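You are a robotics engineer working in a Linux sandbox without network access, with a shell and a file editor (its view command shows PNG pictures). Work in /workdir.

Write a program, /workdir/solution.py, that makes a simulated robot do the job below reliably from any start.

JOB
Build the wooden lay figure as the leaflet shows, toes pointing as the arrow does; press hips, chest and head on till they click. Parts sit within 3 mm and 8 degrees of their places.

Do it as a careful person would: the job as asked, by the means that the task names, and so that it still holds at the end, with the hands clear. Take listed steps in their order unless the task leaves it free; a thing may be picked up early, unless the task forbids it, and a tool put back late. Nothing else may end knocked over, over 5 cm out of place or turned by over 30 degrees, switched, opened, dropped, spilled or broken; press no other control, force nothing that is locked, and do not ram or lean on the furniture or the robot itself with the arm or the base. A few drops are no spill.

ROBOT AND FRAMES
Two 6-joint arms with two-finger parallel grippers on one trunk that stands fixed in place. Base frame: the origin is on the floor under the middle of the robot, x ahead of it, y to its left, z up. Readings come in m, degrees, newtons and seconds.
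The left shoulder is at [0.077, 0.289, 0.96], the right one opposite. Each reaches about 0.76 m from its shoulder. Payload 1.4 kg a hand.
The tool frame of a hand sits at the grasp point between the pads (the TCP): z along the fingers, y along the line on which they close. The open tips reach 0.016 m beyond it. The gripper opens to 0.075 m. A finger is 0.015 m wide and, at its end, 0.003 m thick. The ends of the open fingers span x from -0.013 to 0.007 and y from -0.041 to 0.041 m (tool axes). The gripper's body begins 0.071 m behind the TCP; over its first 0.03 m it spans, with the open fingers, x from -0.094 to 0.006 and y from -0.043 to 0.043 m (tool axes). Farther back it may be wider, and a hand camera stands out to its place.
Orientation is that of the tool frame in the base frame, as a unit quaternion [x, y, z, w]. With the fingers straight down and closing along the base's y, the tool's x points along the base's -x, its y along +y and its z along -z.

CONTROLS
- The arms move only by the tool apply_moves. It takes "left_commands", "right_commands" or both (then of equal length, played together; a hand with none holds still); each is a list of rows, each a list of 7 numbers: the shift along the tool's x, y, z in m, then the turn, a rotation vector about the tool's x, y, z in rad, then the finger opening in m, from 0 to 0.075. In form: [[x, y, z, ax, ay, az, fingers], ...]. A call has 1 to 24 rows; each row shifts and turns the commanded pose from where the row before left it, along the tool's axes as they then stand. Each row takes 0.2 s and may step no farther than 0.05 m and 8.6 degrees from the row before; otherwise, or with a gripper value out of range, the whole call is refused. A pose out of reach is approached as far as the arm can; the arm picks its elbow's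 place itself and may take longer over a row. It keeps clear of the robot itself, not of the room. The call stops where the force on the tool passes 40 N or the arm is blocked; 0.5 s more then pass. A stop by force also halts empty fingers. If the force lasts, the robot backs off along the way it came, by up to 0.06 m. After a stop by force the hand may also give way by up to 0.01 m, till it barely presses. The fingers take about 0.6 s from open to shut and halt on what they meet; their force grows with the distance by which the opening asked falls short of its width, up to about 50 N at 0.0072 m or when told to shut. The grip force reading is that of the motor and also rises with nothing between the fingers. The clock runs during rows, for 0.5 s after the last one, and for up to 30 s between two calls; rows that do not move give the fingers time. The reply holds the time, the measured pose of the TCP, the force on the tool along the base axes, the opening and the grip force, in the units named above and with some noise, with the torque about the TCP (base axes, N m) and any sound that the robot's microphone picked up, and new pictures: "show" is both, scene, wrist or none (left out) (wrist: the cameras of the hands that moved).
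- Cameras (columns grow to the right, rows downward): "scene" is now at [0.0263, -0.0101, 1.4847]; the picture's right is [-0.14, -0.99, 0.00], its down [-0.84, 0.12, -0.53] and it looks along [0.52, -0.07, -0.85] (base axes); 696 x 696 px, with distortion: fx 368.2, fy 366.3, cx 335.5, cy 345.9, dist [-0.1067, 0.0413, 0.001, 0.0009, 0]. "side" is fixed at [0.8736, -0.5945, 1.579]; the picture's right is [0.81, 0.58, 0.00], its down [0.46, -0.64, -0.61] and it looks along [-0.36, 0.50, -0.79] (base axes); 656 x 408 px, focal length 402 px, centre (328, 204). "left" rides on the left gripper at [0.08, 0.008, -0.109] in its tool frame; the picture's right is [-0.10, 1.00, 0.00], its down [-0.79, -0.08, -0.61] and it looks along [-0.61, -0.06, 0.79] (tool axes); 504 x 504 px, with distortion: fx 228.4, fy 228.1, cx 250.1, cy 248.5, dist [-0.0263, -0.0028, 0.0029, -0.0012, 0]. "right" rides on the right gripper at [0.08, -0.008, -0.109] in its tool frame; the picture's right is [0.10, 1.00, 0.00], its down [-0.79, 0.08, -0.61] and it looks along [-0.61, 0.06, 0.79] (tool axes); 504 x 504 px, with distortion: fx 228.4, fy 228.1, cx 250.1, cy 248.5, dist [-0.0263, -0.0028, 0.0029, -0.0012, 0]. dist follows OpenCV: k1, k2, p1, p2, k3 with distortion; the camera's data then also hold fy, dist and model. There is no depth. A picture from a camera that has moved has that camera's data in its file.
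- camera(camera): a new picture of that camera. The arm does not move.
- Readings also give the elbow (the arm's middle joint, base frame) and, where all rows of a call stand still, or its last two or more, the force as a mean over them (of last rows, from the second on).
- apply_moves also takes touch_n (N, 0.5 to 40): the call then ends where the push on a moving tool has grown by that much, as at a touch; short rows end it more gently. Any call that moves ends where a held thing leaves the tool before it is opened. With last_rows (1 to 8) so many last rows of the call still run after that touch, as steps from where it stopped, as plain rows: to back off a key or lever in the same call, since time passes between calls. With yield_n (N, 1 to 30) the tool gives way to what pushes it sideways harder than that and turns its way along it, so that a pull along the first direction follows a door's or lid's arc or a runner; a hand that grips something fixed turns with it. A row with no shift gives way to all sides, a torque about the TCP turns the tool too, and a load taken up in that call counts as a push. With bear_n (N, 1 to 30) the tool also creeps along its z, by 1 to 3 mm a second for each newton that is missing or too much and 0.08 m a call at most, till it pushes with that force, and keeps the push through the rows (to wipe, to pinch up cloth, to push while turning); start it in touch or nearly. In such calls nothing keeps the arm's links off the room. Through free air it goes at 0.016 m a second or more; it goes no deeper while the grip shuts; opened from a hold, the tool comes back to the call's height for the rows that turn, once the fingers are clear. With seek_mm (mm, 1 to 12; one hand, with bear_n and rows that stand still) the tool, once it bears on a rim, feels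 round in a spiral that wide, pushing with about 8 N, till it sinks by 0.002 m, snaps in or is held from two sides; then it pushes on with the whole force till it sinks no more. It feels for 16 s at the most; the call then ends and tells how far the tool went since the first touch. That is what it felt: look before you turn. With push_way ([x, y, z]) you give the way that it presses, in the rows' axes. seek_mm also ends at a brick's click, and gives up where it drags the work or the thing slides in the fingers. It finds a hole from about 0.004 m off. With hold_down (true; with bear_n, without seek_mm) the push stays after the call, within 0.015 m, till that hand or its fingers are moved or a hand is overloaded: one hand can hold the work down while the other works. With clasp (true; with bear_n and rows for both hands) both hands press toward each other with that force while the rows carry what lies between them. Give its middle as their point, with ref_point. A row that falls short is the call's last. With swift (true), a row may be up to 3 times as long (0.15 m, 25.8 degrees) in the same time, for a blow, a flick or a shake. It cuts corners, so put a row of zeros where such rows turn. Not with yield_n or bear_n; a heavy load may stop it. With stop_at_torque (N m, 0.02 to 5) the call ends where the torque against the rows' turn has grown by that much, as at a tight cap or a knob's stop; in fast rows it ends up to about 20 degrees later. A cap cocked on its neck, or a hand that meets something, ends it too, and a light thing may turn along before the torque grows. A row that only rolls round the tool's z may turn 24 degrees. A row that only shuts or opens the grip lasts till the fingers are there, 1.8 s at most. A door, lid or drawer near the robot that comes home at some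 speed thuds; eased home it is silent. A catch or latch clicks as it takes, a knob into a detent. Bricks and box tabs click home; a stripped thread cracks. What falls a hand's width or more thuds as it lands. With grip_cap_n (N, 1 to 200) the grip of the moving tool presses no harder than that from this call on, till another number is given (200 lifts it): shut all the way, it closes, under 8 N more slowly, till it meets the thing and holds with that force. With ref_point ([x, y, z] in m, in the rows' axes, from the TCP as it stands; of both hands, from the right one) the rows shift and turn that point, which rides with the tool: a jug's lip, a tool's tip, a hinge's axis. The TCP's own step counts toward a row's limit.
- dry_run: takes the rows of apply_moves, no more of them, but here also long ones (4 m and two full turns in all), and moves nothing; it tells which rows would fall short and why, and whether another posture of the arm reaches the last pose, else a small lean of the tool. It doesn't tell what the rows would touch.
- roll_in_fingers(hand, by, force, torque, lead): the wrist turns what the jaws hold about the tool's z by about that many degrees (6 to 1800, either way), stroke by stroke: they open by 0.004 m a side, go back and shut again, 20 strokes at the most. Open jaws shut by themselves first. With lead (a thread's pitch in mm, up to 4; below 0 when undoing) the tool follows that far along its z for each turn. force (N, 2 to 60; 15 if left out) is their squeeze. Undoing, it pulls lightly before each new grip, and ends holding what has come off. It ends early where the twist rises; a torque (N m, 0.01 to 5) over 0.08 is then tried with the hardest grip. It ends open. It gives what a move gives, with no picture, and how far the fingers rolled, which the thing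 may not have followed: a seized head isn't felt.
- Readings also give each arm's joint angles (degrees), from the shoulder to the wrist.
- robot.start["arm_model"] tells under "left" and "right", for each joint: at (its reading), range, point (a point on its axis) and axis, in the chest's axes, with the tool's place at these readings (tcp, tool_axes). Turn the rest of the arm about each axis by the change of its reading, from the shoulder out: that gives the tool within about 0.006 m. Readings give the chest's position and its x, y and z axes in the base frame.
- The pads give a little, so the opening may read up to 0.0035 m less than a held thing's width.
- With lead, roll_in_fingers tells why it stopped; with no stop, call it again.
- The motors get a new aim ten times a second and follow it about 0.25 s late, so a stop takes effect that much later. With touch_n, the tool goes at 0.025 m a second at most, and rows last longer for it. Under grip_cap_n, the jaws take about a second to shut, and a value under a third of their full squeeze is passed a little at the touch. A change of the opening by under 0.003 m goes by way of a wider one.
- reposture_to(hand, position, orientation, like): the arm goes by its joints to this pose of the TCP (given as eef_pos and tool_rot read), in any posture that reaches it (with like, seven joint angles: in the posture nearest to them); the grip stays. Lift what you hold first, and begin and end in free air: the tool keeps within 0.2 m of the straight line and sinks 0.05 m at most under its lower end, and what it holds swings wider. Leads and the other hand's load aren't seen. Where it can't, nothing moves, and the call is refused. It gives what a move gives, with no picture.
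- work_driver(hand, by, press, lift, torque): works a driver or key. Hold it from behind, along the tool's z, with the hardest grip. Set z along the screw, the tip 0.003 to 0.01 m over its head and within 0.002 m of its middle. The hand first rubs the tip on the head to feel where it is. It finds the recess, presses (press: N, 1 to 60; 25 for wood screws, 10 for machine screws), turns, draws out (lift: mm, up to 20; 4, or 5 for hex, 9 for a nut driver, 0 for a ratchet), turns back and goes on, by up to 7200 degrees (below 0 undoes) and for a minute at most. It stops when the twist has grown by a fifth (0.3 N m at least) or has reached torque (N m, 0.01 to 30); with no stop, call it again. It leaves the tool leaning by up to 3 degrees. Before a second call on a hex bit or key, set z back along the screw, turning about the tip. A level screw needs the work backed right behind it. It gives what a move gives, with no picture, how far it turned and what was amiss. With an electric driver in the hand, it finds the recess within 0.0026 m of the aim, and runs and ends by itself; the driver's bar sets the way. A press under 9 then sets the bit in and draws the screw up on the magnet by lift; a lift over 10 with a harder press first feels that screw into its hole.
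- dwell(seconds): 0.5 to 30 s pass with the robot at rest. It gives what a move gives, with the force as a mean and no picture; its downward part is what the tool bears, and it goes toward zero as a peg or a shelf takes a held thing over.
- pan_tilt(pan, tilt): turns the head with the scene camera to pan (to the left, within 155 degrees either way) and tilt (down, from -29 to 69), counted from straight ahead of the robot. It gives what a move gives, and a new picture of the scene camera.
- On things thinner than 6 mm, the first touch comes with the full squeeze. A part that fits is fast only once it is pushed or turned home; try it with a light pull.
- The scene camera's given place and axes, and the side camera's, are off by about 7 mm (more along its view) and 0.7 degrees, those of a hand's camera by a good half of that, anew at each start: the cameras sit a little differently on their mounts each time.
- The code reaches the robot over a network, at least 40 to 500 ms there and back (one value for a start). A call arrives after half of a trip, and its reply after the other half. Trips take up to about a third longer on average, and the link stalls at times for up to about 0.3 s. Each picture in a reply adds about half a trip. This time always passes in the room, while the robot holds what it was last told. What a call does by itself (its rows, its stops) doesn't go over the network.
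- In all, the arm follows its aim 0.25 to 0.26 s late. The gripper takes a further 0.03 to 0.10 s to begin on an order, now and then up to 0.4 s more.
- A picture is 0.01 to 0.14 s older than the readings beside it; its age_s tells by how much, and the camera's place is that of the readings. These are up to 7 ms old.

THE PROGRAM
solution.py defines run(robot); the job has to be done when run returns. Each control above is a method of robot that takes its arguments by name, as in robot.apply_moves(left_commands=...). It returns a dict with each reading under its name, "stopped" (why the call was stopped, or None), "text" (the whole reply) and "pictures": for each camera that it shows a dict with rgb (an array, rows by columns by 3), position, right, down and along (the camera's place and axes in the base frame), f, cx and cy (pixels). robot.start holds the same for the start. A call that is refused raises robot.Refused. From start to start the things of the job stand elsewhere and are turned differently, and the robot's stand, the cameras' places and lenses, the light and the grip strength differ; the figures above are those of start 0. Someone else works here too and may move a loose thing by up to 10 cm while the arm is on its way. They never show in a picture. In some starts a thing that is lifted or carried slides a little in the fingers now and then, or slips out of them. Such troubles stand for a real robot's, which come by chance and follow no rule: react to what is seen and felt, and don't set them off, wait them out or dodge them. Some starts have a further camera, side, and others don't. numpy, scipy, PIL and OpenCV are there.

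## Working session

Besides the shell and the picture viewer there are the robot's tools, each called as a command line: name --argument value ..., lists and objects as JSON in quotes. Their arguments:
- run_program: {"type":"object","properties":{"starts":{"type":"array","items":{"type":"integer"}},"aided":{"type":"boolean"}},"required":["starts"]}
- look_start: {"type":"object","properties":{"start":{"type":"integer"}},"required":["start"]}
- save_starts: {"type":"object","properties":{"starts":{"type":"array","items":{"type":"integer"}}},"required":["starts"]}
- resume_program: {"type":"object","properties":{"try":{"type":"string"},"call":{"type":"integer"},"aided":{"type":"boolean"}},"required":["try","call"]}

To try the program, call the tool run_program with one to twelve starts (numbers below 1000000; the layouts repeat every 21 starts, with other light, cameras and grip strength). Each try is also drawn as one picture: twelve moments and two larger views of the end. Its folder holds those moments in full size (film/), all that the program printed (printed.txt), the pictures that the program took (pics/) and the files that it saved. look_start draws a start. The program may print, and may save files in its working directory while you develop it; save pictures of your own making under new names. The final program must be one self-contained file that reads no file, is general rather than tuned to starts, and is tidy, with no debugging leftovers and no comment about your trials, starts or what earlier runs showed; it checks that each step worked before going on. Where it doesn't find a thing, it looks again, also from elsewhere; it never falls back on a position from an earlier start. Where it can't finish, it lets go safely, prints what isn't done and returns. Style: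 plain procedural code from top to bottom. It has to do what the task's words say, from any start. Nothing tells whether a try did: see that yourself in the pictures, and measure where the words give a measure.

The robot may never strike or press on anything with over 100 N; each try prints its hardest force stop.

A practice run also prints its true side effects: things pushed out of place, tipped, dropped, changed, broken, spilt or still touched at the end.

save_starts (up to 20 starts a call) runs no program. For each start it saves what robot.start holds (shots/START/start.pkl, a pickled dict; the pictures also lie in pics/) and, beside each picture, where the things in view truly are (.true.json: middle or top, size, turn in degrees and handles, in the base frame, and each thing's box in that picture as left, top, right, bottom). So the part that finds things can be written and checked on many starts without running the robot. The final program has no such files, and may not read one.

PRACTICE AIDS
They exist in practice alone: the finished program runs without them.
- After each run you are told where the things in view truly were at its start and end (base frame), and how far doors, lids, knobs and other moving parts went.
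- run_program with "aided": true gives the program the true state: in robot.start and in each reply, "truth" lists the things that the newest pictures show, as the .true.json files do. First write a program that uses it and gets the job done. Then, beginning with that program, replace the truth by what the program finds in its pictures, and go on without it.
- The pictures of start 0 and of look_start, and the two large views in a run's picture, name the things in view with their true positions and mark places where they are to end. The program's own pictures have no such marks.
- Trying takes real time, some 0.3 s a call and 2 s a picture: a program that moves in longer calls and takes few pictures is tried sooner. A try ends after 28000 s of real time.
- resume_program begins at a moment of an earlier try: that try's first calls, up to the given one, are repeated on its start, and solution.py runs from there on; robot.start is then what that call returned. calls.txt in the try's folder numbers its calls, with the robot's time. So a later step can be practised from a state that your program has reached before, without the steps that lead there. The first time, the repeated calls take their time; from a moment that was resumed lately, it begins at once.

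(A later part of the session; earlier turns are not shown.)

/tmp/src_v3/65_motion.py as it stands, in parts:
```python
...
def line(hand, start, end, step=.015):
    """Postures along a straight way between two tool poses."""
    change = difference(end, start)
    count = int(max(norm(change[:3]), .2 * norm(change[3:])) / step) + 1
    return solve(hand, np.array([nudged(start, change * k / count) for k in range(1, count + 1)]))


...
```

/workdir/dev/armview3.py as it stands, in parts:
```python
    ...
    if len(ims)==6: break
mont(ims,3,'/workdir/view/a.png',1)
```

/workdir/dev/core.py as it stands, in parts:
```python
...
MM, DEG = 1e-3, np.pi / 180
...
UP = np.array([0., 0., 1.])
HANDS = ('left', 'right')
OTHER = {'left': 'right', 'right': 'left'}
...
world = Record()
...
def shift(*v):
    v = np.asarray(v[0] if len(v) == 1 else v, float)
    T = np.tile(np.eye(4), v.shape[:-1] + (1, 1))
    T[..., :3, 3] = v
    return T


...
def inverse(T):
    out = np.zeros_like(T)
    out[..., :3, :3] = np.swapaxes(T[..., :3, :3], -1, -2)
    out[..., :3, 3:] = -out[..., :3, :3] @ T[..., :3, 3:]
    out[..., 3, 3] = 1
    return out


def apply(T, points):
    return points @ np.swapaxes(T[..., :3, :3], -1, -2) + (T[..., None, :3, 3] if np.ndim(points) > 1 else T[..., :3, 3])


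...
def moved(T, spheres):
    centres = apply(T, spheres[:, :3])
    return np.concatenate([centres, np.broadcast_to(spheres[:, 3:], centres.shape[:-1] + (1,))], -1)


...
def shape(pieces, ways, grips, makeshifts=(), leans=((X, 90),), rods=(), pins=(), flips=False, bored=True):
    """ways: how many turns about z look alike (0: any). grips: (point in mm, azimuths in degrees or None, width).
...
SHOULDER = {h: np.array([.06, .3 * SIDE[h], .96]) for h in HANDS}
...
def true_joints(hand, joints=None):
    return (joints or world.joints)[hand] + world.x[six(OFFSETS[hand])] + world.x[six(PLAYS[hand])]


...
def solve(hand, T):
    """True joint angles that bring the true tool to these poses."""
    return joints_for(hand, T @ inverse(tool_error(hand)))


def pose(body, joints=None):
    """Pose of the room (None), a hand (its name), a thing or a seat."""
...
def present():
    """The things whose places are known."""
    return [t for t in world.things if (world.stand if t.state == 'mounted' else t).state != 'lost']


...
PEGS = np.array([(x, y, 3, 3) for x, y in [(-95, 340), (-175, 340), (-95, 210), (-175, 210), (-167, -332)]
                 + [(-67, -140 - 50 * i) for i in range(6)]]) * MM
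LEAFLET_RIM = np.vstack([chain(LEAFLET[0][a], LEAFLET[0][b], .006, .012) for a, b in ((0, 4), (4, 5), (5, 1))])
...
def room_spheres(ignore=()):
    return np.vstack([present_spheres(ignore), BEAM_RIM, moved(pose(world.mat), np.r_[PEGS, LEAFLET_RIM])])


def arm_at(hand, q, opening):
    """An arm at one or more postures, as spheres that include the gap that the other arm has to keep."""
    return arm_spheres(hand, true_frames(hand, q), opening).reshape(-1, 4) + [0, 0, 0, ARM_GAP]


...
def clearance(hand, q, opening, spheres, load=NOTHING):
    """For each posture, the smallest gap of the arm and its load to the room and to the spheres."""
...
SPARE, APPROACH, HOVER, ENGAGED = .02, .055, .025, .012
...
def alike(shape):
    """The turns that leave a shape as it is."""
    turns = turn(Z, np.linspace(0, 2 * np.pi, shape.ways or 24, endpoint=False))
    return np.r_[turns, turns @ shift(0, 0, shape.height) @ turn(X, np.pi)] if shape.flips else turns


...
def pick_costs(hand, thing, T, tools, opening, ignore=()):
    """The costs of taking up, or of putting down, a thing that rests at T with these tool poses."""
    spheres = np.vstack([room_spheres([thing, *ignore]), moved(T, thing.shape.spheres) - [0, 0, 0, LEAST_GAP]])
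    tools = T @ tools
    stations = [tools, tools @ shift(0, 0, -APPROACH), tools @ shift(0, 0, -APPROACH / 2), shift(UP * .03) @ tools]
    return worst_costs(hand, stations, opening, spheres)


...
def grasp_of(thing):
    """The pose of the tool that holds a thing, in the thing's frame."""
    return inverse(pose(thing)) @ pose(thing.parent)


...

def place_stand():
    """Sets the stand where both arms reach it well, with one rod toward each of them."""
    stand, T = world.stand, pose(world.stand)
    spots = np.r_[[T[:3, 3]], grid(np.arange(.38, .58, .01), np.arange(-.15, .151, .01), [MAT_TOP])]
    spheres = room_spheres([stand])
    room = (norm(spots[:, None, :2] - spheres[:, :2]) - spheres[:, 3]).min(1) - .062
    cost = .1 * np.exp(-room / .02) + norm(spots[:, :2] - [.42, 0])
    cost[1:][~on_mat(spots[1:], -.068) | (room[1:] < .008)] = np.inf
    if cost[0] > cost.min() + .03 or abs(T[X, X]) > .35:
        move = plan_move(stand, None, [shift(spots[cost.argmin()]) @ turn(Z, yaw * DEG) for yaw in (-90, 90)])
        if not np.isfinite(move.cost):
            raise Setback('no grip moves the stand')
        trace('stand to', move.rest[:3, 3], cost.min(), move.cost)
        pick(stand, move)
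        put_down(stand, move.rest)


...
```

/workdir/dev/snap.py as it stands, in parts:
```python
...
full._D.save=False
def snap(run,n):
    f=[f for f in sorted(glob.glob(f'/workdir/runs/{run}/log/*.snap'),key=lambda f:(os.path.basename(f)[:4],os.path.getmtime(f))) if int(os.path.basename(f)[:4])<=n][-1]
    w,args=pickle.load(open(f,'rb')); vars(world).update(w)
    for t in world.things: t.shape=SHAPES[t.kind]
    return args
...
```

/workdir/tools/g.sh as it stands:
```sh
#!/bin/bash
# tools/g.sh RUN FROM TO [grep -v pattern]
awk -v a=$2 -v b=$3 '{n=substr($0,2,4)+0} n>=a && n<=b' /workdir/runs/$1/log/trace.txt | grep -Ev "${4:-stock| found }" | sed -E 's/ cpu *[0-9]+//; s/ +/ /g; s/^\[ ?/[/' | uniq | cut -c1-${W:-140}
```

```bash
cd /workdir; W=170 tools/g.sh 028_start12 660 790 "stock| found |aim|miss|lower"; echo; W=170 tools/g.sh 028_start14 830 950 "stock| found |aim|miss|lower| fit "
```

```text
[662 1709s] fit r hand 36/0.89
[665 1716s] fit r hand 46/0.91
[670 1726s] fit r hand 24/1.00 open 12.1
[670 1726s] thread hand@[0.539, -0.298, 0.762] lean1 hand seat [0.424, -0.078, 1.051]
[673 1737s] fit l+r hand 36/0.78 stand 16/1.00 hips 32/1.00 chest 91/1.00 head 42/0.98 open 12.1
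[676 1745s] fit l+r hand 35/0.86 stand 16/1.00 hips 43/1.00 chest 91/1.00 head 42/0.98 open 12.1
[681 1756s] fit l+r hand 31/0.81 stand 15/1.00 hips 49/1.00 chest 95/1.00 head 42/1.00 open 12.1
[681 1756s] mouth [ 0.08 -1.25 -7.82]
[681 1756s] seat hand@[0.424, -0.078, 1.054] lean28 hand seat [0.423, -0.077, 1.051] 
[685 1764s] fit l+r hand 50/0.88 stand 15/1.00 hips 57/1.00 chest 95/1.00 head 42/1.00
[685 1764s] seated hand [-1.04 -0.19]
[685 1764s] inspect hand seat [0.423, -0.077, 1.051]
[690 1783s] fit l+r hand 59/1.00 stand 0/0.00
[690 1783s] seated hand [-1.42 0.05]
[690 1783s] pick hand@[0.694, -0.172, 0.738] lean0 right cost 6.9 tilt 49 REST
[693 1798s] fit r hand 40/1.00
[696 1806s] fit r hand 49/0.98
[701 1817s] fit r hand 29/1.00 open 15.7
[701 1817s] put_down hand@[0.693, -0.172, 0.759] lean1 
[701 1817s] SETBACK the right arm has no free way
[701 1817s] CAUGHT the right arm has no free way
[701 1817s] recover
[705 1835s] set_aside hand@[0.271, -0.448, 1.079] lean5
[705 1835s] put_down hand@[0.271, -0.448, 1.079] lean5 
[707 1841s] fit r hand 29/1.00 open 15.7
[712 1853s] fit r hand 40/1.00
[713 1857s] pick hand@[0.602, -0.12, 0.739] lean0 right cost 6.7 tilt 49 REST
[715 1870s] fit r hand 41/1.00
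[718 1879s] fit r hand 50/0.96
[723 1890s] fit r hand 30/1.00 open 16.2
[723 1890s] put_down hand@[0.601, -0.121, 0.761] lean0 
[723 1890s] SETBACK the right arm has no free way
[723 1890s] CAUGHT the right arm has no free way
[723 1890s] recover
[727 1907s] set_aside hand@[0.267, -0.446, 1.081] lean5
[727 1907s] put_down hand@[0.267, -0.446, 1.081] lean5 
[729 1913s] fit r hand 30/1.00 open 16.3
[734 1924s] fit r hand 41/1.00
[735 1929s] pick hand@[0.601, -0.119, 0.739] lean0 right cost 6.7 tilt 49 REST
[737 1940s] fit r hand 41/1.00
[740 1946s] fit r hand 50/0.98
[745 1957s] fit r hand 35/1.00 open 16.2
[745 1957s] put_down hand@[0.6, -0.12, 0.761] lean1 
[745 1957s] SETBACK the right arm has no free way
[745 1957s] CAUGHT the right arm has no free way
[745 1957s] recover
[759 1999s] ['heard: thud, thud, thud'] None
[771 2031s] set_aside hand@[0.267, -0.443, 1.079] lean4
[771 2031s] put_down hand@[0.267, -0.443, 1.079] lean4 
[773 2036s] fit r hand 55/0.00 open 74.6
[778 2051s] fit r hand 41/0.00
[778 2051s] SETBACK the hand is not where it should be
[778 2051s] CAUGHT the hand is not where it should be
[778 2051s] recover

[837 1894s] press 0 [0.39 0.01 0.1 ] [0. 0. 0.] [-3.2, -0.7, 1.1]
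[838 1896s] press 1 [ 0.18 0.25 -0.19] [-0.23 -0.01 0. ] [-0.5, 0.4, 1.7]
[839 1896s] ['heard: snap'] None
[839 1898s] press 2 [-0.33 0.55 -1.29] [-0.34 -0.16 0. ] [-2.0, 1.1, 2.2]
[843 1905s] inspect hand seat [0.406, -0.111, 1.052]
[847 1919s] turn [105.52 112.75 119.39 126.93 132.16 131.53 125.09 113.43 104.13 95.42 91. 86.89 84.15 82.68 83.13 86.23 92.29 99.79]
[847 1919s] seated hand [-1.48 32.59]
[847 1919s] mend hand seat [0.407, -0.111, 1.052]
[858 1949s] seat hand@[0.41, -0.111, 1.052] lean28 hand seat [0.408, -0.111, 1.052] 
[859 1950s] SETBACK the left arm cannot reach
[859 1950s] CAUGHT the left arm cannot reach
[859 1950s] recover
[863 1959s] inspect hand seat [0.408, -0.111, 1.051]
[866 1967s] seated hand [-1.44 -0.44]
[866 1967s] pick hand@[0.592, -0.409, 0.739] lean0 right cost 6.4 tilt 49 REST
[878 1999s] put_down hand@[0.592, -0.406, 0.761] lean0 
[878 1999s] SETBACK the right arm has no free way
[878 1999s] CAUGHT the right arm has no free way
[878 1999s] recover
[882 2014s] set_aside hand@[0.27, -0.446, 1.084] lean3
[882 2014s] put_down hand@[0.27, -0.446, 1.084] lean3 
[882 2014s] SETBACK the right arm has no free way
[882 2014s] CAUGHT the right arm has no free way
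[882 2014s] recover
[895 2050s] ['heard: thud, thud'] None
[907 2075s] set_aside hand@[0.265, -0.444, 1.081] lean4
[907 2075s] put_down hand@[0.265, -0.444, 1.081] lean4 
[907 2075s] SETBACK the right arm has no free way
[907 2075s] CAUGHT the right arm has no free way
[907 2075s] recover
[910 2087s] set_aside hand@[0.266, -0.444, 1.081] lean3
[910 2087s] put_down hand@[0.266, -0.444, 1.081] lean3 
[910 2087s] SETBACK the right arm has no free way
[910 2087s] CAUGHT the right arm has no free way
[910 2087s] recover
[913 2102s] set_aside hand@[0.266, -0.444, 1.081] lean3
[913 2102s] put_down hand@[0.266, -0.444, 1.081] lean3 
[913 2102s] SETBACK the right arm has no free way
[913 2102s] CAUGHT the right arm has no free way
[913 2102s] recover
[938 2168s] set_aside hand@[0.268, -0.443, 1.082] lean3
[938 2168s] put_down hand@[0.268, -0.443, 1.082] lean3 
[938 2168s] SETBACK the right arm has no free way
[938 2168s] CAUGHT the right arm has no free way
[938 2168s] recover
[941 2182s] set_aside hand@[0.268, -0.444, 1.082] lean3
[941 2182s] put_down hand@[0.268, -0.444, 1.082] lean3 
[941 2182s] SETBACK the right arm has no free way
[941 2182s] CAUGHT the right arm has no free way
[941 2182s] set_aside hand@[0.268, -0.444, 1.082] lean3
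[941 2182s] put_down hand@[0.268, -0.444, 1.082] lean3 
[949 2220s] SETBACK the hand is not where it should be
[950 2228s] end; real 3054 MB 261
```

```bash
mkdir -p /tmp/rp; cd /tmp/rp; cp -r /workdir/src /tmp/src_v7; cat > /tmp/rp/a.py <<'E'
import sys; sys.path.insert(0,'/workdir/dev')
from snap import *
run,n=sys.argv[1],int(sys.argv[2])
thing,rest=snap(run,n)
hand, turns, opening = thing.parent, alike(thing.shape), thing.width + SPARE
c=pick_costs(hand, thing, rest, turns @ grasp_of(thing), opening); print(c, rest[:3,3])
goal = rest @ turns[c.argmin()]
q=solve(hand, shift(UP * .03) @ goal @ grasp_of(thing)); print(q/DEG, true_joints(hand)/DEG)
load = moved(inverse(pose(hand)) @ pose(thing), thing.shape.spheres)
spheres = np.vstack([room_spheres([thing]), arm_at(OTHER[hand], true_joints(OTHER[hand]), .075)])
print(clearance(hand,np.array([true_joints(hand),q]),world.opening[hand],spheres,load))
print(grasp_of(thing))
E
OMP_NUM_THREADS=1 python a.py 028_start12 701;OMP_NUM_THREADS=1 python a.py 028_start12 723; OMP_NUM_THREADS=1 python a.py 028_start14 878; OMP_NUM_THREADS=1 python a.py 028_start14 882
```

```text
Traceback (most recent call last):
  File "/tmp/rp/a.py", line 4, in <module>
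    thing,rest=snap(run,n)
    ^^^^^^^^^^
ValueError: not enough values to unpack (expected 2, got 1)
Traceback (most recent call last):
  File "/tmp/rp/a.py", line 4, in <module>
    thing,rest=snap(run,n)
    ^^^^^^^^^^
ValueError: not enough values to unpack (expected 2, got 1)
Traceback (most recent call last):
  File "/tmp/rp/a.py", line 4, in <module>
    thing,rest=snap(run,n)
    ^^^^^^^^^^
ValueError: not enough values to unpack (expected 2, got 1)
Traceback (most recent call last):
  File "/tmp/rp/a.py", line 4, in <module>
    thing,rest=snap(run,n)
    ^^^^^^^^^^
ValueError: not enough values to unpack (expected 2, got 1)
```

```bash
cd /workdir; W=170 tools/g.sh 028_start11 540 600 "stock| found |aim|miss|lower| fit "; W=170 tools/g.sh 028_start11 740 760 "stock| found |aim|miss|lower| fit "; echo; W=170 tools/g.sh 028_start10 735 810 "stock| found |aim|miss|lower| fit "; echo;  W=170 tools/g.sh 028_start13 930 950 "stock| found |aim|miss|lower| fit "
```

```text
[541 1334s] mouth [ 0.23 0.12 -8.06]
[541 1334s] seat upper arm@[0.418, -0.08, 1.054] lean28 upper arm seat [0.417, -0.042, 0.984] 
[546 1344s] seated upper arm [-0.7 -0. ]
[546 1344s] pick upper arm@[0.586, -0.336, 0.739] lean0 right cost 5.8 tilt 38 REST
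[557 1371s] put_down upper arm@[0.585, -0.336, 0.761] lean0 
[557 1371s] SETBACK the right arm has no free way
[557 1371s] CAUGHT the right arm has no free way
[557 1371s] recover
[561 1389s] set_aside upper arm@[0.276, -0.448, 1.061] lean7
[561 1389s] put_down upper arm@[0.276, -0.448, 1.061] lean7 
[569 1409s] pick upper arm@[0.541, -0.121, 0.739] lean0 left cost 3.5 tilt 60
[569 1409s] SETBACK the left arm has no free way
[569 1409s] CAUGHT the left arm has no free way
[569 1409s] recover
[572 1421s] pick upper arm@[0.541, -0.121, 0.739] lean0 right cost 5.8 tilt 22 REST
[582 1447s] put_down upper arm@[0.539, -0.122, 0.76] lean1 
[589 1461s] pick upper arm@[0.402, -0.259, 0.739] lean0 left cost 1.0 tilt 57
[590 1465s] SETBACK the left arm has no free way
[590 1465s] CAUGHT the left arm has no free way
[590 1465s] recover
[748 1878s] put_down hand@[0.358, -0.38, 0.765] lean1 
[755 1893s] pick hand@[0.441, -0.18, 0.739] lean0 left cost 1.9 tilt 38
[756 1898s] SETBACK the left arm has no free way
[756 1898s] CAUGHT the left arm has no free way
[756 1898s] recover
[759 1910s] pick hand@[0.442, -0.18, 0.739] lean0 left cost 5.2 tilt 52

[741 1883s] put_down hand@[0.476, -0.506, 0.748] lean2 
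[748 1900s] pick hand@[0.424, -0.181, 0.739] lean0 left cost 1.5 tilt 38
[749 1913s] SETBACK the left arm has no free way
[749 1913s] CAUGHT the left arm has no free way
[749 1913s] recover
[752 1925s] pick hand@[0.424, -0.18, 0.739] lean0 left cost 4.9 tilt 52
[763 1966s] thread hand@[0.421, -0.18, 0.762] lean1 hand seat [0.416, 0.069, 1.052]
[775 1997s] mouth [ 0.27 0.32 -7.21]
[775 1997s] seat hand@[0.416, 0.069, 1.056] lean28 hand seat [0.416, 0.068, 1.052] 
[779 2006s] seated hand [-1.24 -0.24]
[779 2006s] inspect hand seat [0.416, 0.068, 1.052]
[784 2024s] seated hand [-1.82 2.05]
[784 2024s] pick hand@[0.632, -0.209, 0.738] lean0 right cost 11.2 tilt 49
[795 2058s] thread hand@[0.633, -0.208, 0.762] lean1 hand seat [0.437, -0.076, 1.052]
[805 2080s] ['heard: pop'] None
[806 2084s] mouth [-2.25 1.34 0.35]
[808 2089s] SETBACK the chest is not where it should be
[808 2089s] CAUGHT the chest is not where it should be
[808 2089s] recover

[932 2012s] pick hand@[0.527, -0.194, 0.739] lean0 right cost 6.3 tilt 49 REST
[944 2056s] put_down hand@[0.527, -0.193, 0.764] lean1 
[944 2056s] SETBACK the right arm has no free way
[944 2056s] CAUGHT the right arm has no free way
[944 2056s] recover
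[948 2073s] set_aside hand@[0.265, -0.441, 1.077] lean4
[948 2073s] put_down hand@[0.265, -0.441, 1.077] lean4 
```

```bash
cd /tmp/rp; python - <<'E'
p='/workdir/dev/snap.py'; s=open(p).read()
s=s.replace("def snap(run,n):","def snap(run,n,name=''):").replace("log/*.snap'","log/*{name}.snap'")
open(p,'w').write(s)
E
sed -i "s/snap(run,n)/snap(run,n,'put_down')/" a.py; export OMP_NUM_THREADS=1; python a.py 028_start12 701; python a.py 028_start12 723;  python a.py 028_start14 878; python a.py 028_start14 882; python a.py 028_start11 557
```

```text
[0.44  inf] [0.44 0.18 0.74]
[55.65 57.4  74.05  3.08 18.64 17.74] [15.26 66.65 58.42  8.73 18.65 16.96]
[0.02 0.03]
[[-0.34  0.87  0.37 -0.  ]
 [ 0.58  0.5  -0.64  0.01]
 [-0.74 -0.   -0.67  0.02]
 [ 0.    0.    0.    1.  ]]
[0.54  inf] [0.44 0.18 0.74]
[52.78 56.01 78.32 -3.06  5.45  4.72] [ 18.85  49.    94.8  -12.87   2.45   2.07]
[0.02 0.02]
[[-0.18  0.96  0.2  -0.  ]
 [ 0.64  0.27 -0.72  0.  ]
 [-0.75 -0.   -0.67  0.02]
 [ 0.    0.    0.    1.  ]]
[0.69  inf] [0.42 0.12 0.74]
[ 50.4   45.52  99.24 -13.28   4.33   3.22] [-13.2   45.09 102.84 -16.45  -7.43  -6.69]
[0.02 0.02]
[[ 0.17  0.97 -0.2   0.  ]
 [ 0.64 -0.26 -0.72  0.  ]
 [-0.75 -0.01 -0.67  0.02]
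 [ 0.    0.    0.    1.  ]]
[0.69  inf] [0.42 0.12 0.74]
[ 50.28  45.58  99.03 -13.01   3.84   2.8 ] [-34.98 -29.58 106.42  58.07   0.11  -0.15]
[0.05 0.02]
[[ 0.16  0.97 -0.19  0.  ]
 [ 0.65 -0.25 -0.72  0.  ]
 [-0.74 -0.01 -0.67  0.02]
 [ 0.    0.    0.    1.  ]]
[0.71 0.48 0.4  0.36 0.36  inf  inf  inf  inf  inf  inf  inf  inf  inf  inf  inf  inf  inf  inf  inf  inf  inf  inf  inf] [0.4  0.16 0.74]
[52.53 50.58 76.52 14.93 -4.46 -5.74] [-4.54 42.38 93.68  6.23 -2.56 -3.77]
[0.02 0.01]
[[-0.79  0.    0.61 -0.  ]
 [ 0.    1.    0.   -0.  ]
 [-0.61  0.   -0.79  0.04]
 [ 0.    0.    0.    1.  ]]
```

```bash
cd /tmp/rp; cat /workdir/src/55_mat.py; cat > b.py <<'E'
import sys; sys.path.insert(0,'/workdir/dev')
from snap import *
import glob,os
W=520;ims=[]
for d in sorted(glob.glob('/workdir/runs/02[68]_start*'),key=lambda d:int(d.split('start')[1])):
    run=os.path.basename(d)
    try: snap(run,70,'place_stand')
    except Exception as e: print(run,e); continue
    im=np.full((330,480,3),255,np.uint8)
    P=lambda p:(int(240-p[1]*400),int(330-(p[0]-.1)*400))
    M=pose(world.mat)
    c=[apply(M,np.array([a*.275,b*.42,0])) for a,b in((1,1),(1,-1),(-1,-1),(-1,1))]
    cv2.polylines(im,[np.array([P(p) for p in c])],True,(0,150,0))
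    for s in moved(M,np.r_[PEGS,LEAFLET_RIM]): cv2.circle(im,P(s),2,(255,0,0),-1)
    for t in present():
        for s in moved(pose(t),t.shape.spheres): cv2.circle(im,P(s),int(s[3]*400)+1,(0,0,200) if t.kind!='stand' else (90,90,90),-1)
        cv2.putText(im,t.kind[:4],P(pose(t)[:3,3]),0,.35,(0,0,0))
    cv2.circle(im,P((.42,0)),25,(255,0,255),1)
    for h in HANDS: cv2.circle(im,P(SHOULDER[h]),280,(200,200,200),1)
    cv2.line(im,P((.165,.4)),P((.165,-.4)),(0,0,0))
    cv2.putText(im,run,(5,15),0,.5,(0,0,0)); ims.append(im)
while len(ims)%4: ims.append(ims[0]*0)
cv2.imwrite('/workdir/view/a.png',np.vstack([np.hstack(ims[i:i+4]) for i in range(0,len(ims),4)]))
E
OMP_NUM_THREADS=1 python b.py
```

```text
# ---------------------------------------------------------------------------------------------------- the mat

def top_view(views, images, frame, xs, ys):
    """The mean of the images, laid out on a level grid; NaN where no view shows it."""
    points = apply(frame, grid(xs, ys, [0]))
    total, count = np.zeros((2, len(points)))
    for view, image in zip(views, images):
        shown = visible(view, points, .006)
        total += shown * sample(image, project(view, points)[0])
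        count += shown
    return (total / np.where(count, count, np.nan)).reshape(len(xs), len(ys))


def find_mat(views, guess, yaws, span, cell):
    """Finds the grey mat by its edges against the greener table. Returns its pose and how plain the edges were."""
    greens = [np.subtract(*cv2.split(tones(v))[1::-1]) for v in views]
    (a, b), n, best = np.round(MAT_SIZE / 2 / cell).astype(int), int(span / cell), (-np.inf, guess)
    xs, ys = np.arange(-a - n - 2, a + n + 3) * cell, np.arange(-b - n - 2, b + n + 3) * cell
    for yaw in yaws:
        frame = guess @ turn(Z, yaw)
        green = top_view(views, greens, frame, xs, ys)
        along_x, along_y = (np.nan_to_num(np.clip(np.roll(green, -1, k) + np.roll(green, -2, k) - np.roll(green, 1, k)
                                                  - np.roll(green, 2, k), -.25, .25)) for k in (X, Y))
        ends, sides = cv2.blur(along_x, (2 * b + 1, 1)), cv2.blur(along_y, (1, 2 * a + 1))
        score = np.roll(sides, -b, Y) - np.roll(sides, b, Y) + np.roll(ends, -a, X)
        score = score[a + 2:-a - 2, b + 2:-b - 2]
        i, j = np.unravel_index(score.argmax(), score.shape)
        best = max(best, (score.max(), frame @ shift((i - n) * cell, (j - n) * cell, 0)), key=lambda b: b[0])
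    return best[::-1]


def on_mat(points, margin=0.):
    return (abs(apply(inverse(pose(world.mat)), points)[..., :2]) < MAT_SIZE / 2 + margin).all(-1)


def level(points):
    return np.where(on_mat(points), MAT_TOP, TABLE_TOP)
```

View /workdir/view/a.png

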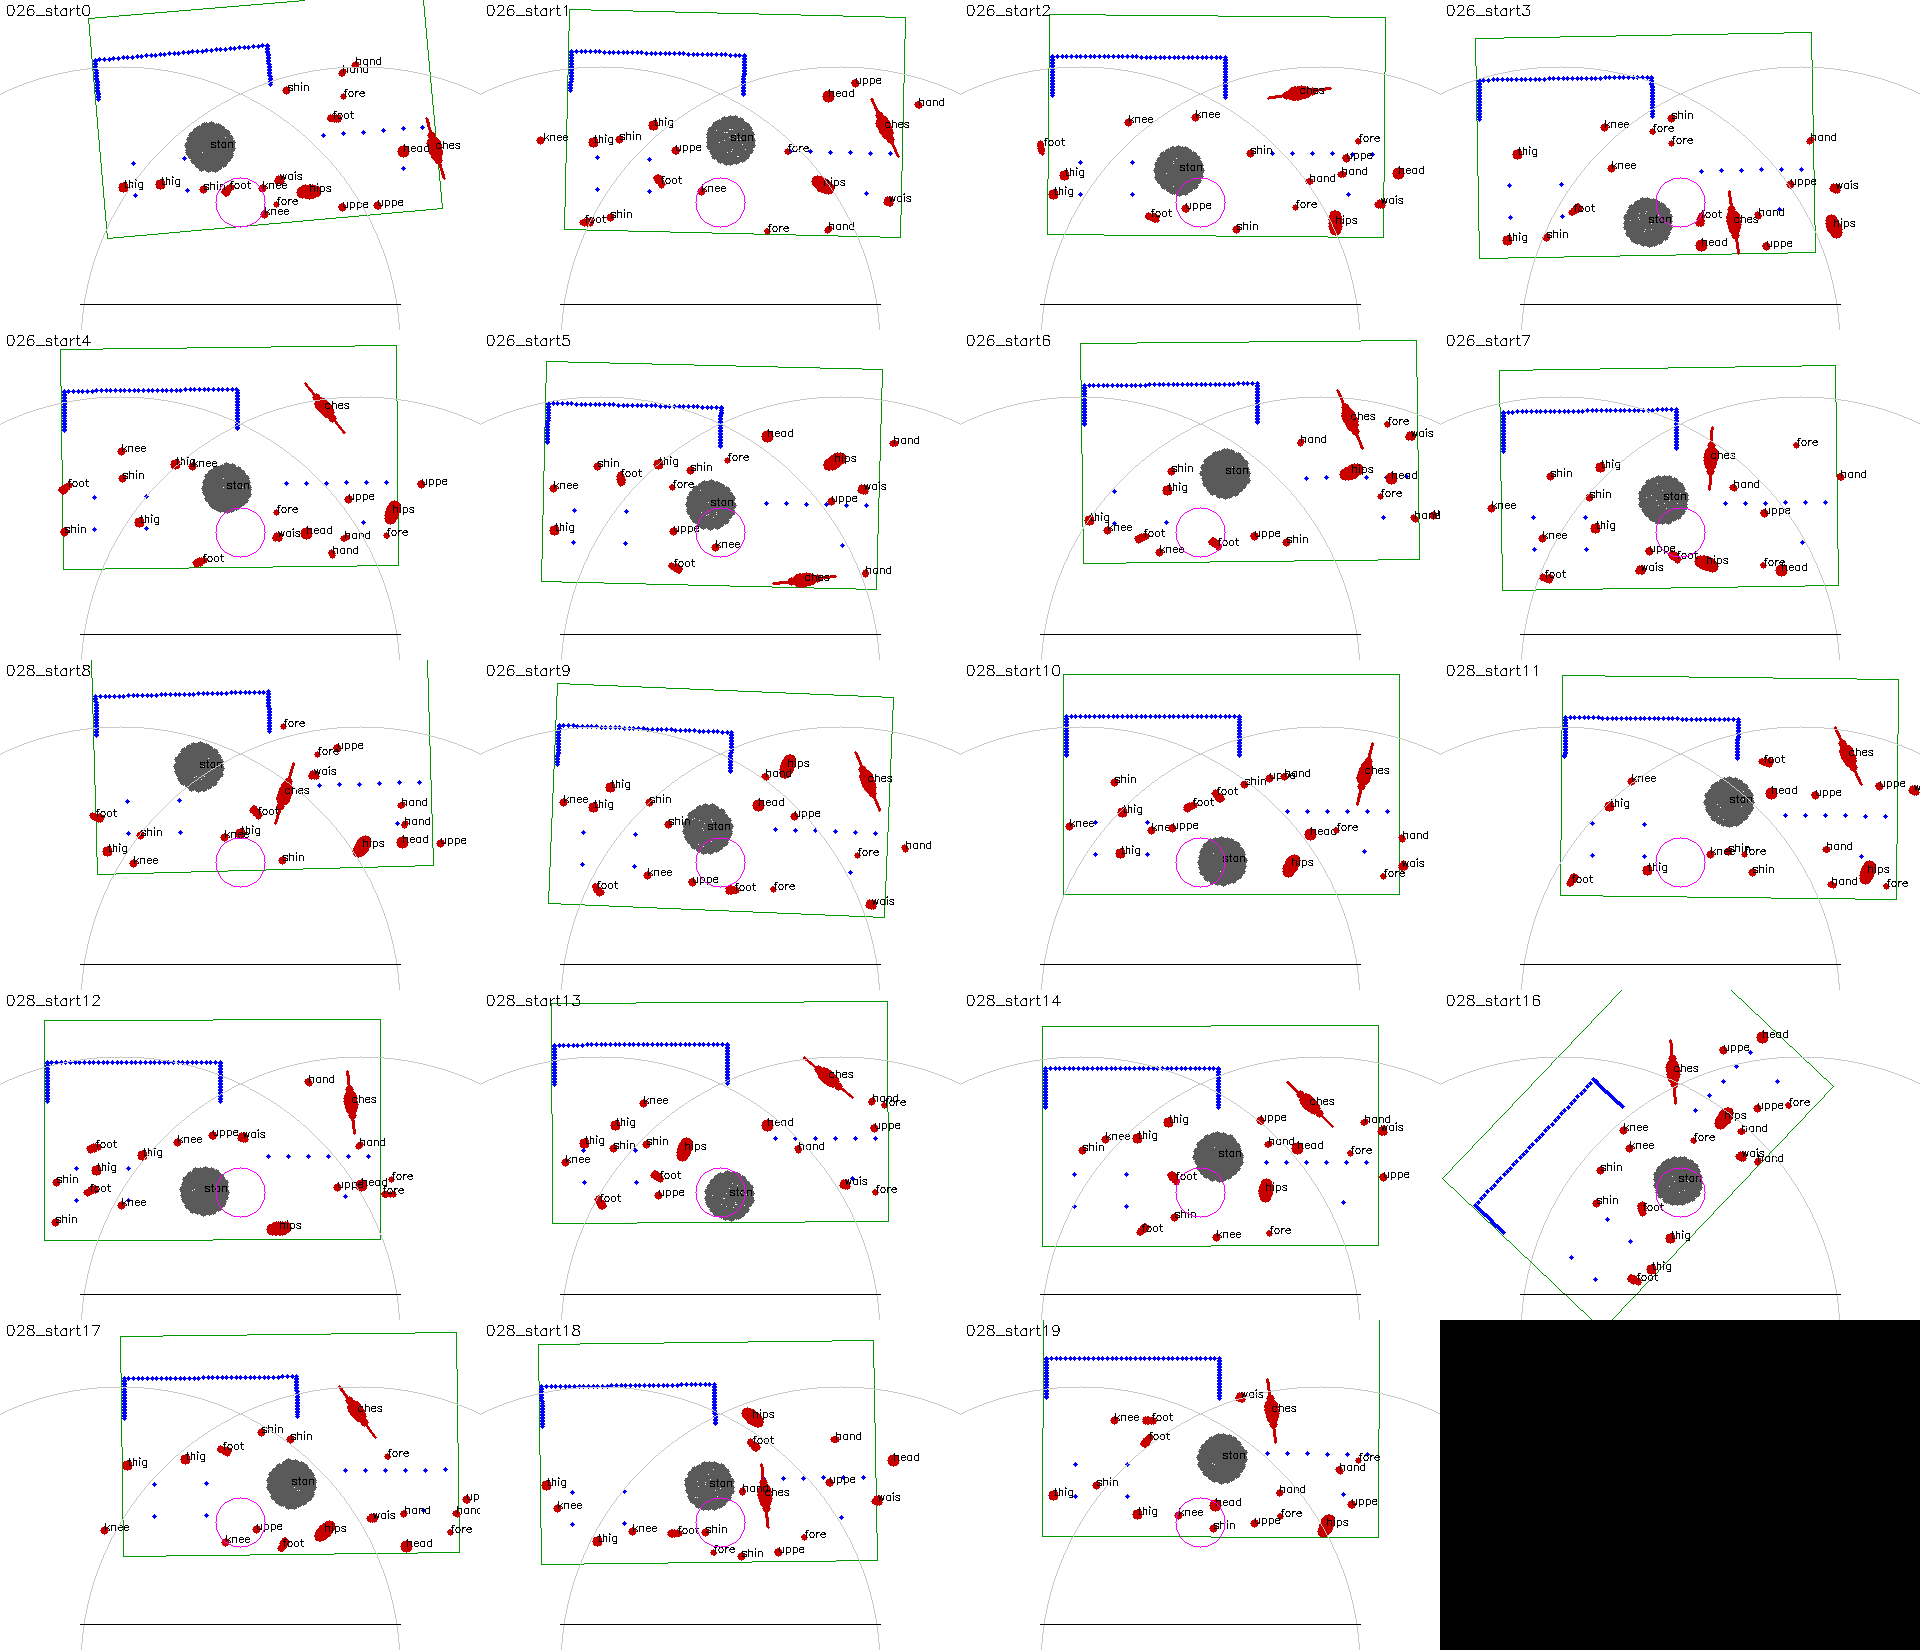

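```bash
cd /workdir; grep -c pop runs/02[68]*/log/trace.txt | tr '\n' ' '; echo; W=170 tools/g.sh 028_start10 784 840 "stock| found "; echo; W=170 tools/g.sh 028_start17 640 682 "stock| found " | head -50
```

```text
runs/026_start0/log/trace.txt:4 runs/026_start1/log/trace.txt:3 runs/026_start2/log/trace.txt:0 runs/026_start3/log/trace.txt:0 runs/026_start4/log/trace.txt:3 runs/026_start5/log/trace.txt:2 runs/026_start6/log/trace.txt:1 runs/026_start7/log/trace.txt:2 runs/026_start9/log/trace.txt:1 runs/028_start10/log/trace.txt:4 runs/028_start11/log/trace.txt:0 runs/028_start12/log/trace.txt:0 runs/028_start13/log/trace.txt:3 runs/028_start14/log/trace.txt:2 runs/028_start16/log/trace.txt:0 runs/028_start17/log/trace.txt:1 runs/028_start18/log/trace.txt:0 runs/028_start19/log/trace.txt:0 runs/028_start8/log/trace.txt:11 
[784 2024s] fit l+r hand 53/1.00 stand 0/0.00
[784 2024s] seated hand [-1.82 2.05]
[784 2024s] pick hand@[0.632, -0.209, 0.738] lean0 right cost 11.2 tilt 49
[787 2040s] fit r hand 38/1.00
[790 2047s] fit r hand 47/0.98
[791 2050s] miss [0.78 0.29 0.05]
[795 2058s] fit r hand 27/1.00 open 15.3
[795 2058s] thread hand@[0.633, -0.208, 0.762] lean1 hand seat [0.437, -0.076, 1.052]
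[798 2066s] fit l+r hand 35/0.89 stand 4/1.00 hips 27/1.00 chest 69/1.00 head 80/0.95 open 15.3
[801 2073s] fit l+r hand 36/0.94 stand 4/1.00 hips 27/1.00 chest 84/1.00 head 86/0.97 open 15.3
[802 2077s] aim [ 0.29 -1.02 4.19] [-0. 0. 0.]
[803 2078s] aim [-0.05 0.22 5.15] [-0. 0. 0.]
[804 2080s] lower [11.43 -1.35 0.43 11.75] [0.1, -0.7, 1.2]
[805 2080s] ['heard: pop'] None
[805 2082s] lower [ 6.72 -1.98 3.06 10.58] [1.0, 1.1, 1.6]
[806 2084s] fit l+r hand 35/0.97 stand 4/1.00 hips 26/1.00 chest 87/0.97 head 87/0.97 open 15.3
[806 2084s] mouth [-2.25 1.34 0.35]
[808 2089s] fit l+r hand 35/0.97 stand 3/1.00 hips 26/0.96 chest 43/0.30 head 51/0.04 open 15.3
[808 2089s] SETBACK the chest is not where it should be
[808 2089s] CAUGHT the chest is not where it should be
[808 2089s] recover
[814 2102s] set_aside hand@[0.266, -0.448, 1.081] lean1
[814 2102s] put_down hand@[0.266, -0.448, 1.081] lean1 
[817 2112s] fit r hand 26/0.88 open 15.3
[822 2123s] fit r hand 38/1.00
[823 2130s] press hips seat [0.426, -0.003, 0.89]
[823 2130s] press with left [ 0.07 90. 65. 10.1 ]
[827 2140s] fit l stand 14/1.00 hips 43/0.91 chest 60/0.90 head 14/1.00
[829 2145s] fit l stand 0/0.00 hips 44/0.91 chest 55/0.85 head 0/0.00
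[832 2153s] press 0 [ 0.1 0. -0.1] [0. 0. 0.] [0.2, -0.4, 0.9]
[833 2155s] press 1 [-0.19 -0.49 -0.28] [-0.06 -0. 0. ] [-0.7, -0.2, 1.7]
[834 2158s] press 2 [ 0.13 -0.28 -0.52] [0.05 0.3 0. ] [-0.6, -0.7, 3.3]
[835 2160s] press 3 [-0.06 -0.08 -1.01] [-0.02 0.47 0. ] [-1.0, -0.3, 3.6]
[836 2162s] press 4 [-0.34 -0.17 -1.17] [0.01 0.51 0. ] [-1.9, 0.8, 3.8]
[837 2165s] press 5 [-0.22 -0.26 -1.45] [0.21 0.61 0. ] [-1.1, -0.2, 5.2]
[838 2167s] press 6 [-0.5 -0.55 -1.83] [0.34 0.77 0. ] [-0.4, -0.8, 6.8]
[839 2170s] press 7 [-0.39 -0.54 -2.3 ] [0.64 1.1 0. ] [-0.9, 0.1, 7.4]
[840 2172s] press 8 [-0.38 -0.52 -2.58] [0.88 1.43 0. ] [-0.5, -1.2, 9.1]

[641 1649s] fit l+r forearm 48/0.96 stand 0/0.00 hips 25/1.00 chest 77/0.99 head 89/0.99 open 11.6
[642 1653s] aim [ 0.4 -0.27 4.42] [ 0. -0. 0.]
[643 1655s] lower [45.95 -0.82 0.22 46.96] [1.1, 0.0, 0.3]
[644 1657s] lower [41.47 -1.41 -0.56 43.3 ] [1.4, 0.0, 2.1]
[645 1660s] lower [37. -0.85 0.08 39.51] [1.6, 0.9, 0.8]
[646 1661s] fit l+r forearm 48/0.92 stand 0/0.00 hips 25/1.00 chest 86/1.00 head 90/1.00 open 11.6
[646 1661s] mouth [-0.42 0.23 -6.36]
[646 1661s] seat forearm@[0.469, 0.076, 1.056] lean28 forearm seat [0.47, 0.058, 1.02] 
[647 1664s] lower [34.02 -0.87 -0.03 37.96] [1.1, 0.0, 0.5]
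[650 1670s] fit l+r forearm 63/0.97 stand 0/0.00 hips 25/1.00 chest 90/1.00 head 79/1.00
[650 1670s] seated forearm [-1.58 0. ]
[650 1670s] pick hand@[0.441, -0.41, 0.739] lean0 right cost 2.3 tilt 38
[653 1690s] fit r hand 36/0.86
[656 1697s] fit r hand 44/0.91
[657 1700s] miss [-0.89 -0.21 -0.78]
[661 1708s] fit r hand 24/1.00 open 11.8
[661 1708s] thread hand@[0.441, -0.409, 0.765] lean1 hand seat [0.469, -0.072, 1.051]
[665 1721s] fit l+r hand 35/0.80 stand 18/1.00 hips 40/1.00 chest 90/1.00 head 38/1.00 open 11.8
[668 1728s] fit l+r hand 37/0.81 stand 18/1.00 hips 43/1.00 chest 91/1.00 head 39/1.00 open 11.8
[669 1732s] aim [3.71 1.26 6.52] [ 0. 0. -0.]
[670 1734s] aim [0.12 0.26 4.62] [ 0. 0. -0.]
[671 1736s] lower [11.08 -0.73 -0.31 11.97] [0.8, -0.3, 0.2]
[672 1738s] lower [ 6.54 -0.22 -0.69 10.14] [-6.7, -0.6, -3.8]
[673 1740s] fit l+r hand 29/0.90 stand 17/1.00 hips 59/1.00 chest 87/1.00 head 38/1.00 open 11.8
[673 1740s] mouth [-0.62 -1.22 0.76]
[675 1744s] fit l+r hand 34/0.88 stand 17/1.00 hips 59/1.00 chest 88/0.99 head 38/1.00 open 11.8
[677 1747s] ['heard: pop'] None
[678 1751s] fit l+r hand 30/0.93 stand 17/1.00 hips 57/1.00 chest 87/0.98 head 38/1.00 open 11.8
[679 1755s] aim [-1.13 -7.87 -0.75] [ 0. 0. -0.]
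[680 1757s] aim [-0.98 -8.58 -1. ] [ 0. 0. -0.]
[681 1759s] aim [-0.47 -8.19 -0.99] [ 0. 0. -0.]
[682 1760s] aim [-0.54 -8.71 -1.12] [ 0. 0. -0.]
[682 1760s] SETBACK the right arm cannot reach
[682 1760s] CAUGHT the right arm cannot reach
[682 1760s] recover
[682 1760s] SETBACK the right arm cannot reach
[682 1760s] CAUGHT the right arm cannot reach
[682 1760s] recover
[682 1760s] SETBACK the right arm cannot reach
[682 1760s] CAUGHT the right arm cannot reach
[682 1760s] recover
[682 1760s] SETBACK the right arm cannot reach
[682 1760s] CAUGHT the right arm cannot reach
[682 1760s] recover
[682 1760s] SETBACK the right arm cannot reach
[682 1760s] CAUGHT the right arm cannot reach
[682 1760s] recover
[682 1760s] SETBACK the right arm cannot reach
[682 1760s] CAUGHT the right arm cannot reach
[682 1760s] recover
```

```bash
cd /workdir; W=170 tools/g.sh 028_start14 790 862 "stock| found "; echo; W=150 tools/g.sh 028_start8 590 660 "stock| found " | head -60
```

```text
[790 1794s] press 1 [ 1.95 0.47 -0.33] [-1.04 0.19 0. ] [2.7, 2.0, 2.9]
[791 1796s] press 2 [ 1.61 0.36 -0.51] [-2.21 -0.09 0. ] [0.7, 1.3, 4.2]
[792 1798s] press 3 [ 1.25 0.45 -0.79] [-3.18 -0.3 0. ] [0.5, 0.4, 3.7]
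[793 1800s] press 4 [ 1.28 0.64 -1.08] [-3.93 -0.57 0. ] [2.4, 0.9, 5.3]
[794 1802s] press 5 [ 0.61 1.01 -0.87] [-4.7 -0.96 0. ] [3.9, 2.1, 6.7]
[795 1804s] press 6 [ 0.97 0.39 -1.36] [-5.06 -1.57 0. ] [-0.4, 0.1, 4.7]
[796 1806s] press 7 [ 0.58 0.78 -1.55] [-5.64 -1.8 0. ] [2.3, 0.6, 6.2]
[797 1808s] press 8 [ 0.71 0.46 -1.84] [-5.99 -2.27 0. ] [0.8, 1.0, 7.7]
[798 1810s] press 9 [ 0.83 0.36 -1.94] [-6.42 -2.55 0. ] [2.0, 0.5, 8.5]
[802 1818s] fit r stand 33/1.00 hips 30/0.97 chest 61/0.95 head 47/0.96
[802 1818s] press head seat [0.422, -0.038, 0.985]
[802 1818s] press with right [ 0. 300. 40. 4.43]
[805 1824s] fit r stand 11/1.00 hips 26/1.00 chest 52/1.00 head 44/1.00
[807 1828s] fit r stand 5/1.00 hips 27/1.00 chest 55/1.00 head 49/1.00
[809 1834s] press 0 [2.06 0.69 1. ] [0. 0. 0.] [1.8, 0.2, 1.7]
[810 1836s] press 1 [2.21 0.49 0.73] [-1.24 -0.41 0. ] [-1.0, -0.1, 1.2]
[811 1838s] press 2 [1.82 0.6 0.67] [-2.56 -0.71 0. ] [3.0, 1.3, 4.4]
[812 1840s] press 3 [2.17 0.7 0.31] [-3.66 -1.07 0. ] [0.1, -0.3, 2.8]
[813 1842s] press 4 [ 1.28 -0.01 0.64] [-4.96 -1.49 0. ] [3.3, 0.8, 5.9]
[814 1844s] press 5 [0.8 0.19 0.25] [-5.73 -1.48 0. ] [1.6, 0.2, 6.4]
[815 1846s] press 6 [-0.09 -0.42 -0.01] [-6.21 -1.59 0. ] [0.9, 0.7, 5.1]
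[816 1848s] press 7 [-0.17 -0.13 -0.3 ] [-6.16 -1.34 0. ] [2.2, -0.6, 6.9]
[817 1850s] press 8 [ 0.65 -0.02 -0.66] [-6.06 -1.26 0. ] [2.0, 1.1, 9.4]
[818 1852s] press 9 [ 0.45 -0.03 -1.15] [-6.44 -1.25 0. ] [-0.5, -0.4, 6.6]
[819 1854s] press 10 [ 1.46 0.47 -1.14] [-6.72 -1.23 0. ] [1.8, 0.4, 10.5]
[820 1856s] press 11 [ 1.17 0.06 -1.62] [-7.59 -1.51 0. ] [1.9, -0.3, 12.1]
[821 1858s] press 12 [ 1.57 -0.73 -2.23] [-8.3 -1.55 0. ] [1.4, -1.3, 10.2]
[822 1860s] press 13 [ 1.98 -0.44 -2.73] [-9.24 -1.11 0. ] [1.8, 0.0, 12.4]
[823 1862s] press 14 [ 2.49 0.05 -3.03] [-10.43 -0.84 0. ] [2.6, 1.0, 13.7]
[824 1864s] press 15 [ 2.4 -0.15 -3.34] [-11.92 -0.87 0. ] [1.6, -0.3, 13.5]
[825 1866s] press 16 [-30.97 -22.59 -59.34] [-13.36 -0.78 0. ] [2.0, 0.0, 2.0]
[829 1877s] fit r stand 11/1.00 hips 29/0.93 chest 38/0.26 head 32/0.03
[829 1877s] press hips seat [0.405, -0.038, 0.889]
[829 1877s] press with right [ 0.07 270. 75. 17.79]
[832 1883s] fit r stand 4/1.00 hips 44/1.00 chest 60/0.88 head 20/0.90
[834 1887s] fit r stand 0/0.00 hips 44/0.89 chest 57/0.91 head 6/0.83
[837 1894s] press 0 [0.39 0.01 0.1 ] [0. 0. 0.] [-3.2, -0.7, 1.1]
[838 1896s] press 1 [ 0.18 0.25 -0.19] [-0.23 -0.01 0. ] [-0.5, 0.4, 1.7]
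[839 1896s] ['heard: snap'] None
[839 1898s] press 2 [-0.33 0.55 -1.29] [-0.34 -0.16 0. ] [-2.0, 1.1, 2.2]
[843 1905s] fit r stand 0/0.00 hips 41/0.85 chest 57/0.96 head 23/1.00
[843 1905s] inspect hand seat [0.406, -0.111, 1.052]
[847 1919s] turn [105.52 112.75 119.39 126.93 132.16 131.53 125.09 113.43 104.13 95.42 91. 86.89 84.15 82.68 83.13 86.23 92.29 99.79]
[847 1919s] fit l+r hand 56/1.00 stand 9/1.00
[847 1919s] seated hand [-1.48 32.59]
[847 1919s] mend hand seat [0.407, -0.111, 1.052]
[850 1930s] fit l hand 31/1.00 stand 0/0.00
[853 1937s] fit l hand 37/1.00 stand 0/0.00
[854 1939s] miss [-0.83 0.55 0.44]
[858 1949s] seat hand@[0.41, -0.111, 1.052] lean28 hand seat [0.408, -0.111, 1.052] 
[859 1950s] SETBACK the left arm cannot reach
[859 1950s] CAUGHT the left arm cannot reach
[859 1950s] recover

[590 1348s] aim [-0.27 -0.17 2.53] [-0. 0. 0.]
[591 1351s] lower [ 7.77 -0.52 0.46 9.48] [2.0, 1.2, 0.8]
[592 1353s] lower [ 2. -0.69 0.59 8.79] [0.7, 1.1, 2.4]
[593 1354s] fit l+r head 76/0.99 stand 0/0.00 hips 53/0.94 chest 144/0.91 open 25.9
[593 1354s] mouth [-0.09 0.11 -3.1 ]
[593 1354s] seat head@[0.569, 0.063, 0.994] lean1 head seat [0.569, 0.063, 0.986] 
[594 1357s] push 1.5 [ 0.04 -0.2 8.38]
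[595 1359s] push 3 [ 0.53 -0.43 7.12]
[596 1362s] push 4.5 [-0.16 -0.65 4.96]
[600 1370s] fit l+r head 94/0.97 stand 0/0.00 hips 55/0.96 chest 127/0.98 head 94/0.97
[600 1370s] seated head [ 5.49 -0. ]
[600 1370s] press head seat [0.569, 0.063, 0.986]
[600 1370s] press with left [ 0. 60. 45. 5.5]
[604 1384s] fit l stand 0/0.00 hips 31/1.00 chest 68/0.96 head 46/1.00
[606 1388s] fit l stand 0/0.00 hips 31/1.00 chest 72/0.90 head 52/1.00
[608 1394s] press 0 [ 3.07 -1.7 1.16] [0. 0. 0.] [-4.3, 2.0, -2.0]
[609 1395s] press 0 [ 2.97 -1.51 1.49] [-1.84 1.02 0. ] [1.5, -0.5, 1.0]
[610 1397s] press 0 [1.07 0.22 1.6 ] [-3.62 1.93 0. ] [4.8, -1.7, 3.3]
[611 1399s] press 1 [-2.03 0.45 0.42] [-4.26 1.79 0. ] [-0.7, 0.3, 1.8]
[612 1401s] press 2 [-3.09 1.44 -1.17] [-3.04 1.53 0. ] [1.1, -0.5, 2.7]
[613 1403s] press 2 [-2.08 1.32 -4.34] [-1.19 0.66 0. ] [-4.2, 0.8, 0.4]
[614 1406s] press 3 [-0.69 0.38 -5.32] [ 0.06 -0.13 0. ] [3.6, -0.9, 5.7]
[615 1408s] press 4 [ -5.92 2.24 -17.91] [ 0.48 -0.36 0. ] [-1.9, 1.7, 0.5]
[619 1417s] fit l stand 0/0.00 hips 31/1.00 chest 71/0.94 head 48/0.88
[619 1417s] press head seat [0.569, 0.065, 0.986]
[619 1417s] press with left [ 0. 90. 45. 7.73]
[622 1421s] fit l stand 0/0.00 hips 33/0.97 chest 73/0.89 head 47/0.96
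[622 1421s] SETBACK the left arm cannot reach
[622 1421s] CAUGHT the left arm cannot reach
[622 1421s] recover
[627 1429s] press hips seat [0.569, 0.064, 0.889]
[627 1429s] press with left [ 0.07 90. 65. 10.04]
[630 1435s] fit l stand 15/1.00 hips 43/0.95 chest 71/0.87 head 7/1.00
[632 1439s] fit l stand 10/1.00 hips 45/1.00 chest 42/1.00 head 0/0.00
[635 1446s] press 0 [ 0.06 0.04 -0.19] [0. 0. 0.] [-1.4, 0.0, 0.7]
[636 1448s] press 1 [-0.11 0.15 -0.8 ] [-0.04 -0.02 0. ] [-1.7, 1.0, 3.5]
[637 1451s] press 2 [-0.14 0.4 -0.92] [ 0.03 -0.11 0. ] [-4.6, 0.6, 3.0]
[638 1453s] press 3 [-0.13 0.23 -1.49] [ 0.11 -0.35 0. ] [-3.2, 1.6, 4.5]
[639 1456s] press 4 [-0.31 -0.06 -1.6 ] [ 0.19 -0.49 0. ] [-1.0, -0.3, 4.9]
[640 1458s] press 5 [-0.13 0.16 -2.2 ] [ 0.38 -0.45 0. ] [-2.2, 0.4, 7.1]
[641 1461s] press 6 [-0.21 0.07 -2.6 ] [ 0.45 -0.55 0. ] [-2.4, 1.5, 7.3]
[642 1463s] press 7 [-1.36 -1.95 -3.26] [ 0.58 -0.59 0. ] [-1.7, 0.7, 9.0]
[643 1466s] press 8 [-0.39 -0.2 -3.07] [1.4 0.58 0. ] [-1.0, 0.1, 9.1]
[644 1468s] press 9 [-0.2 0.11 -3.57] [1.63 0.7 0. ] [-1.2, -0.9, 9.0]
[648 1476s] fit l stand 16/1.00 hips 44/0.95 chest 77/0.83 head 0/0.00
[648 1476s] press chest seat [0.568, 0.064, 0.933]
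[648 1476s] SETBACK no hand can press on the chest
[648 1476s] CAUGHT no hand can press on the chest
[648 1476s] recover
[652 1484s] press chest seat [0.569, 0.064, 0.933]
[652 1484s] SETBACK no hand can press on the chest
[652 1484s] CAUGHT no hand can press on the chest
[652 1484s] recover
```

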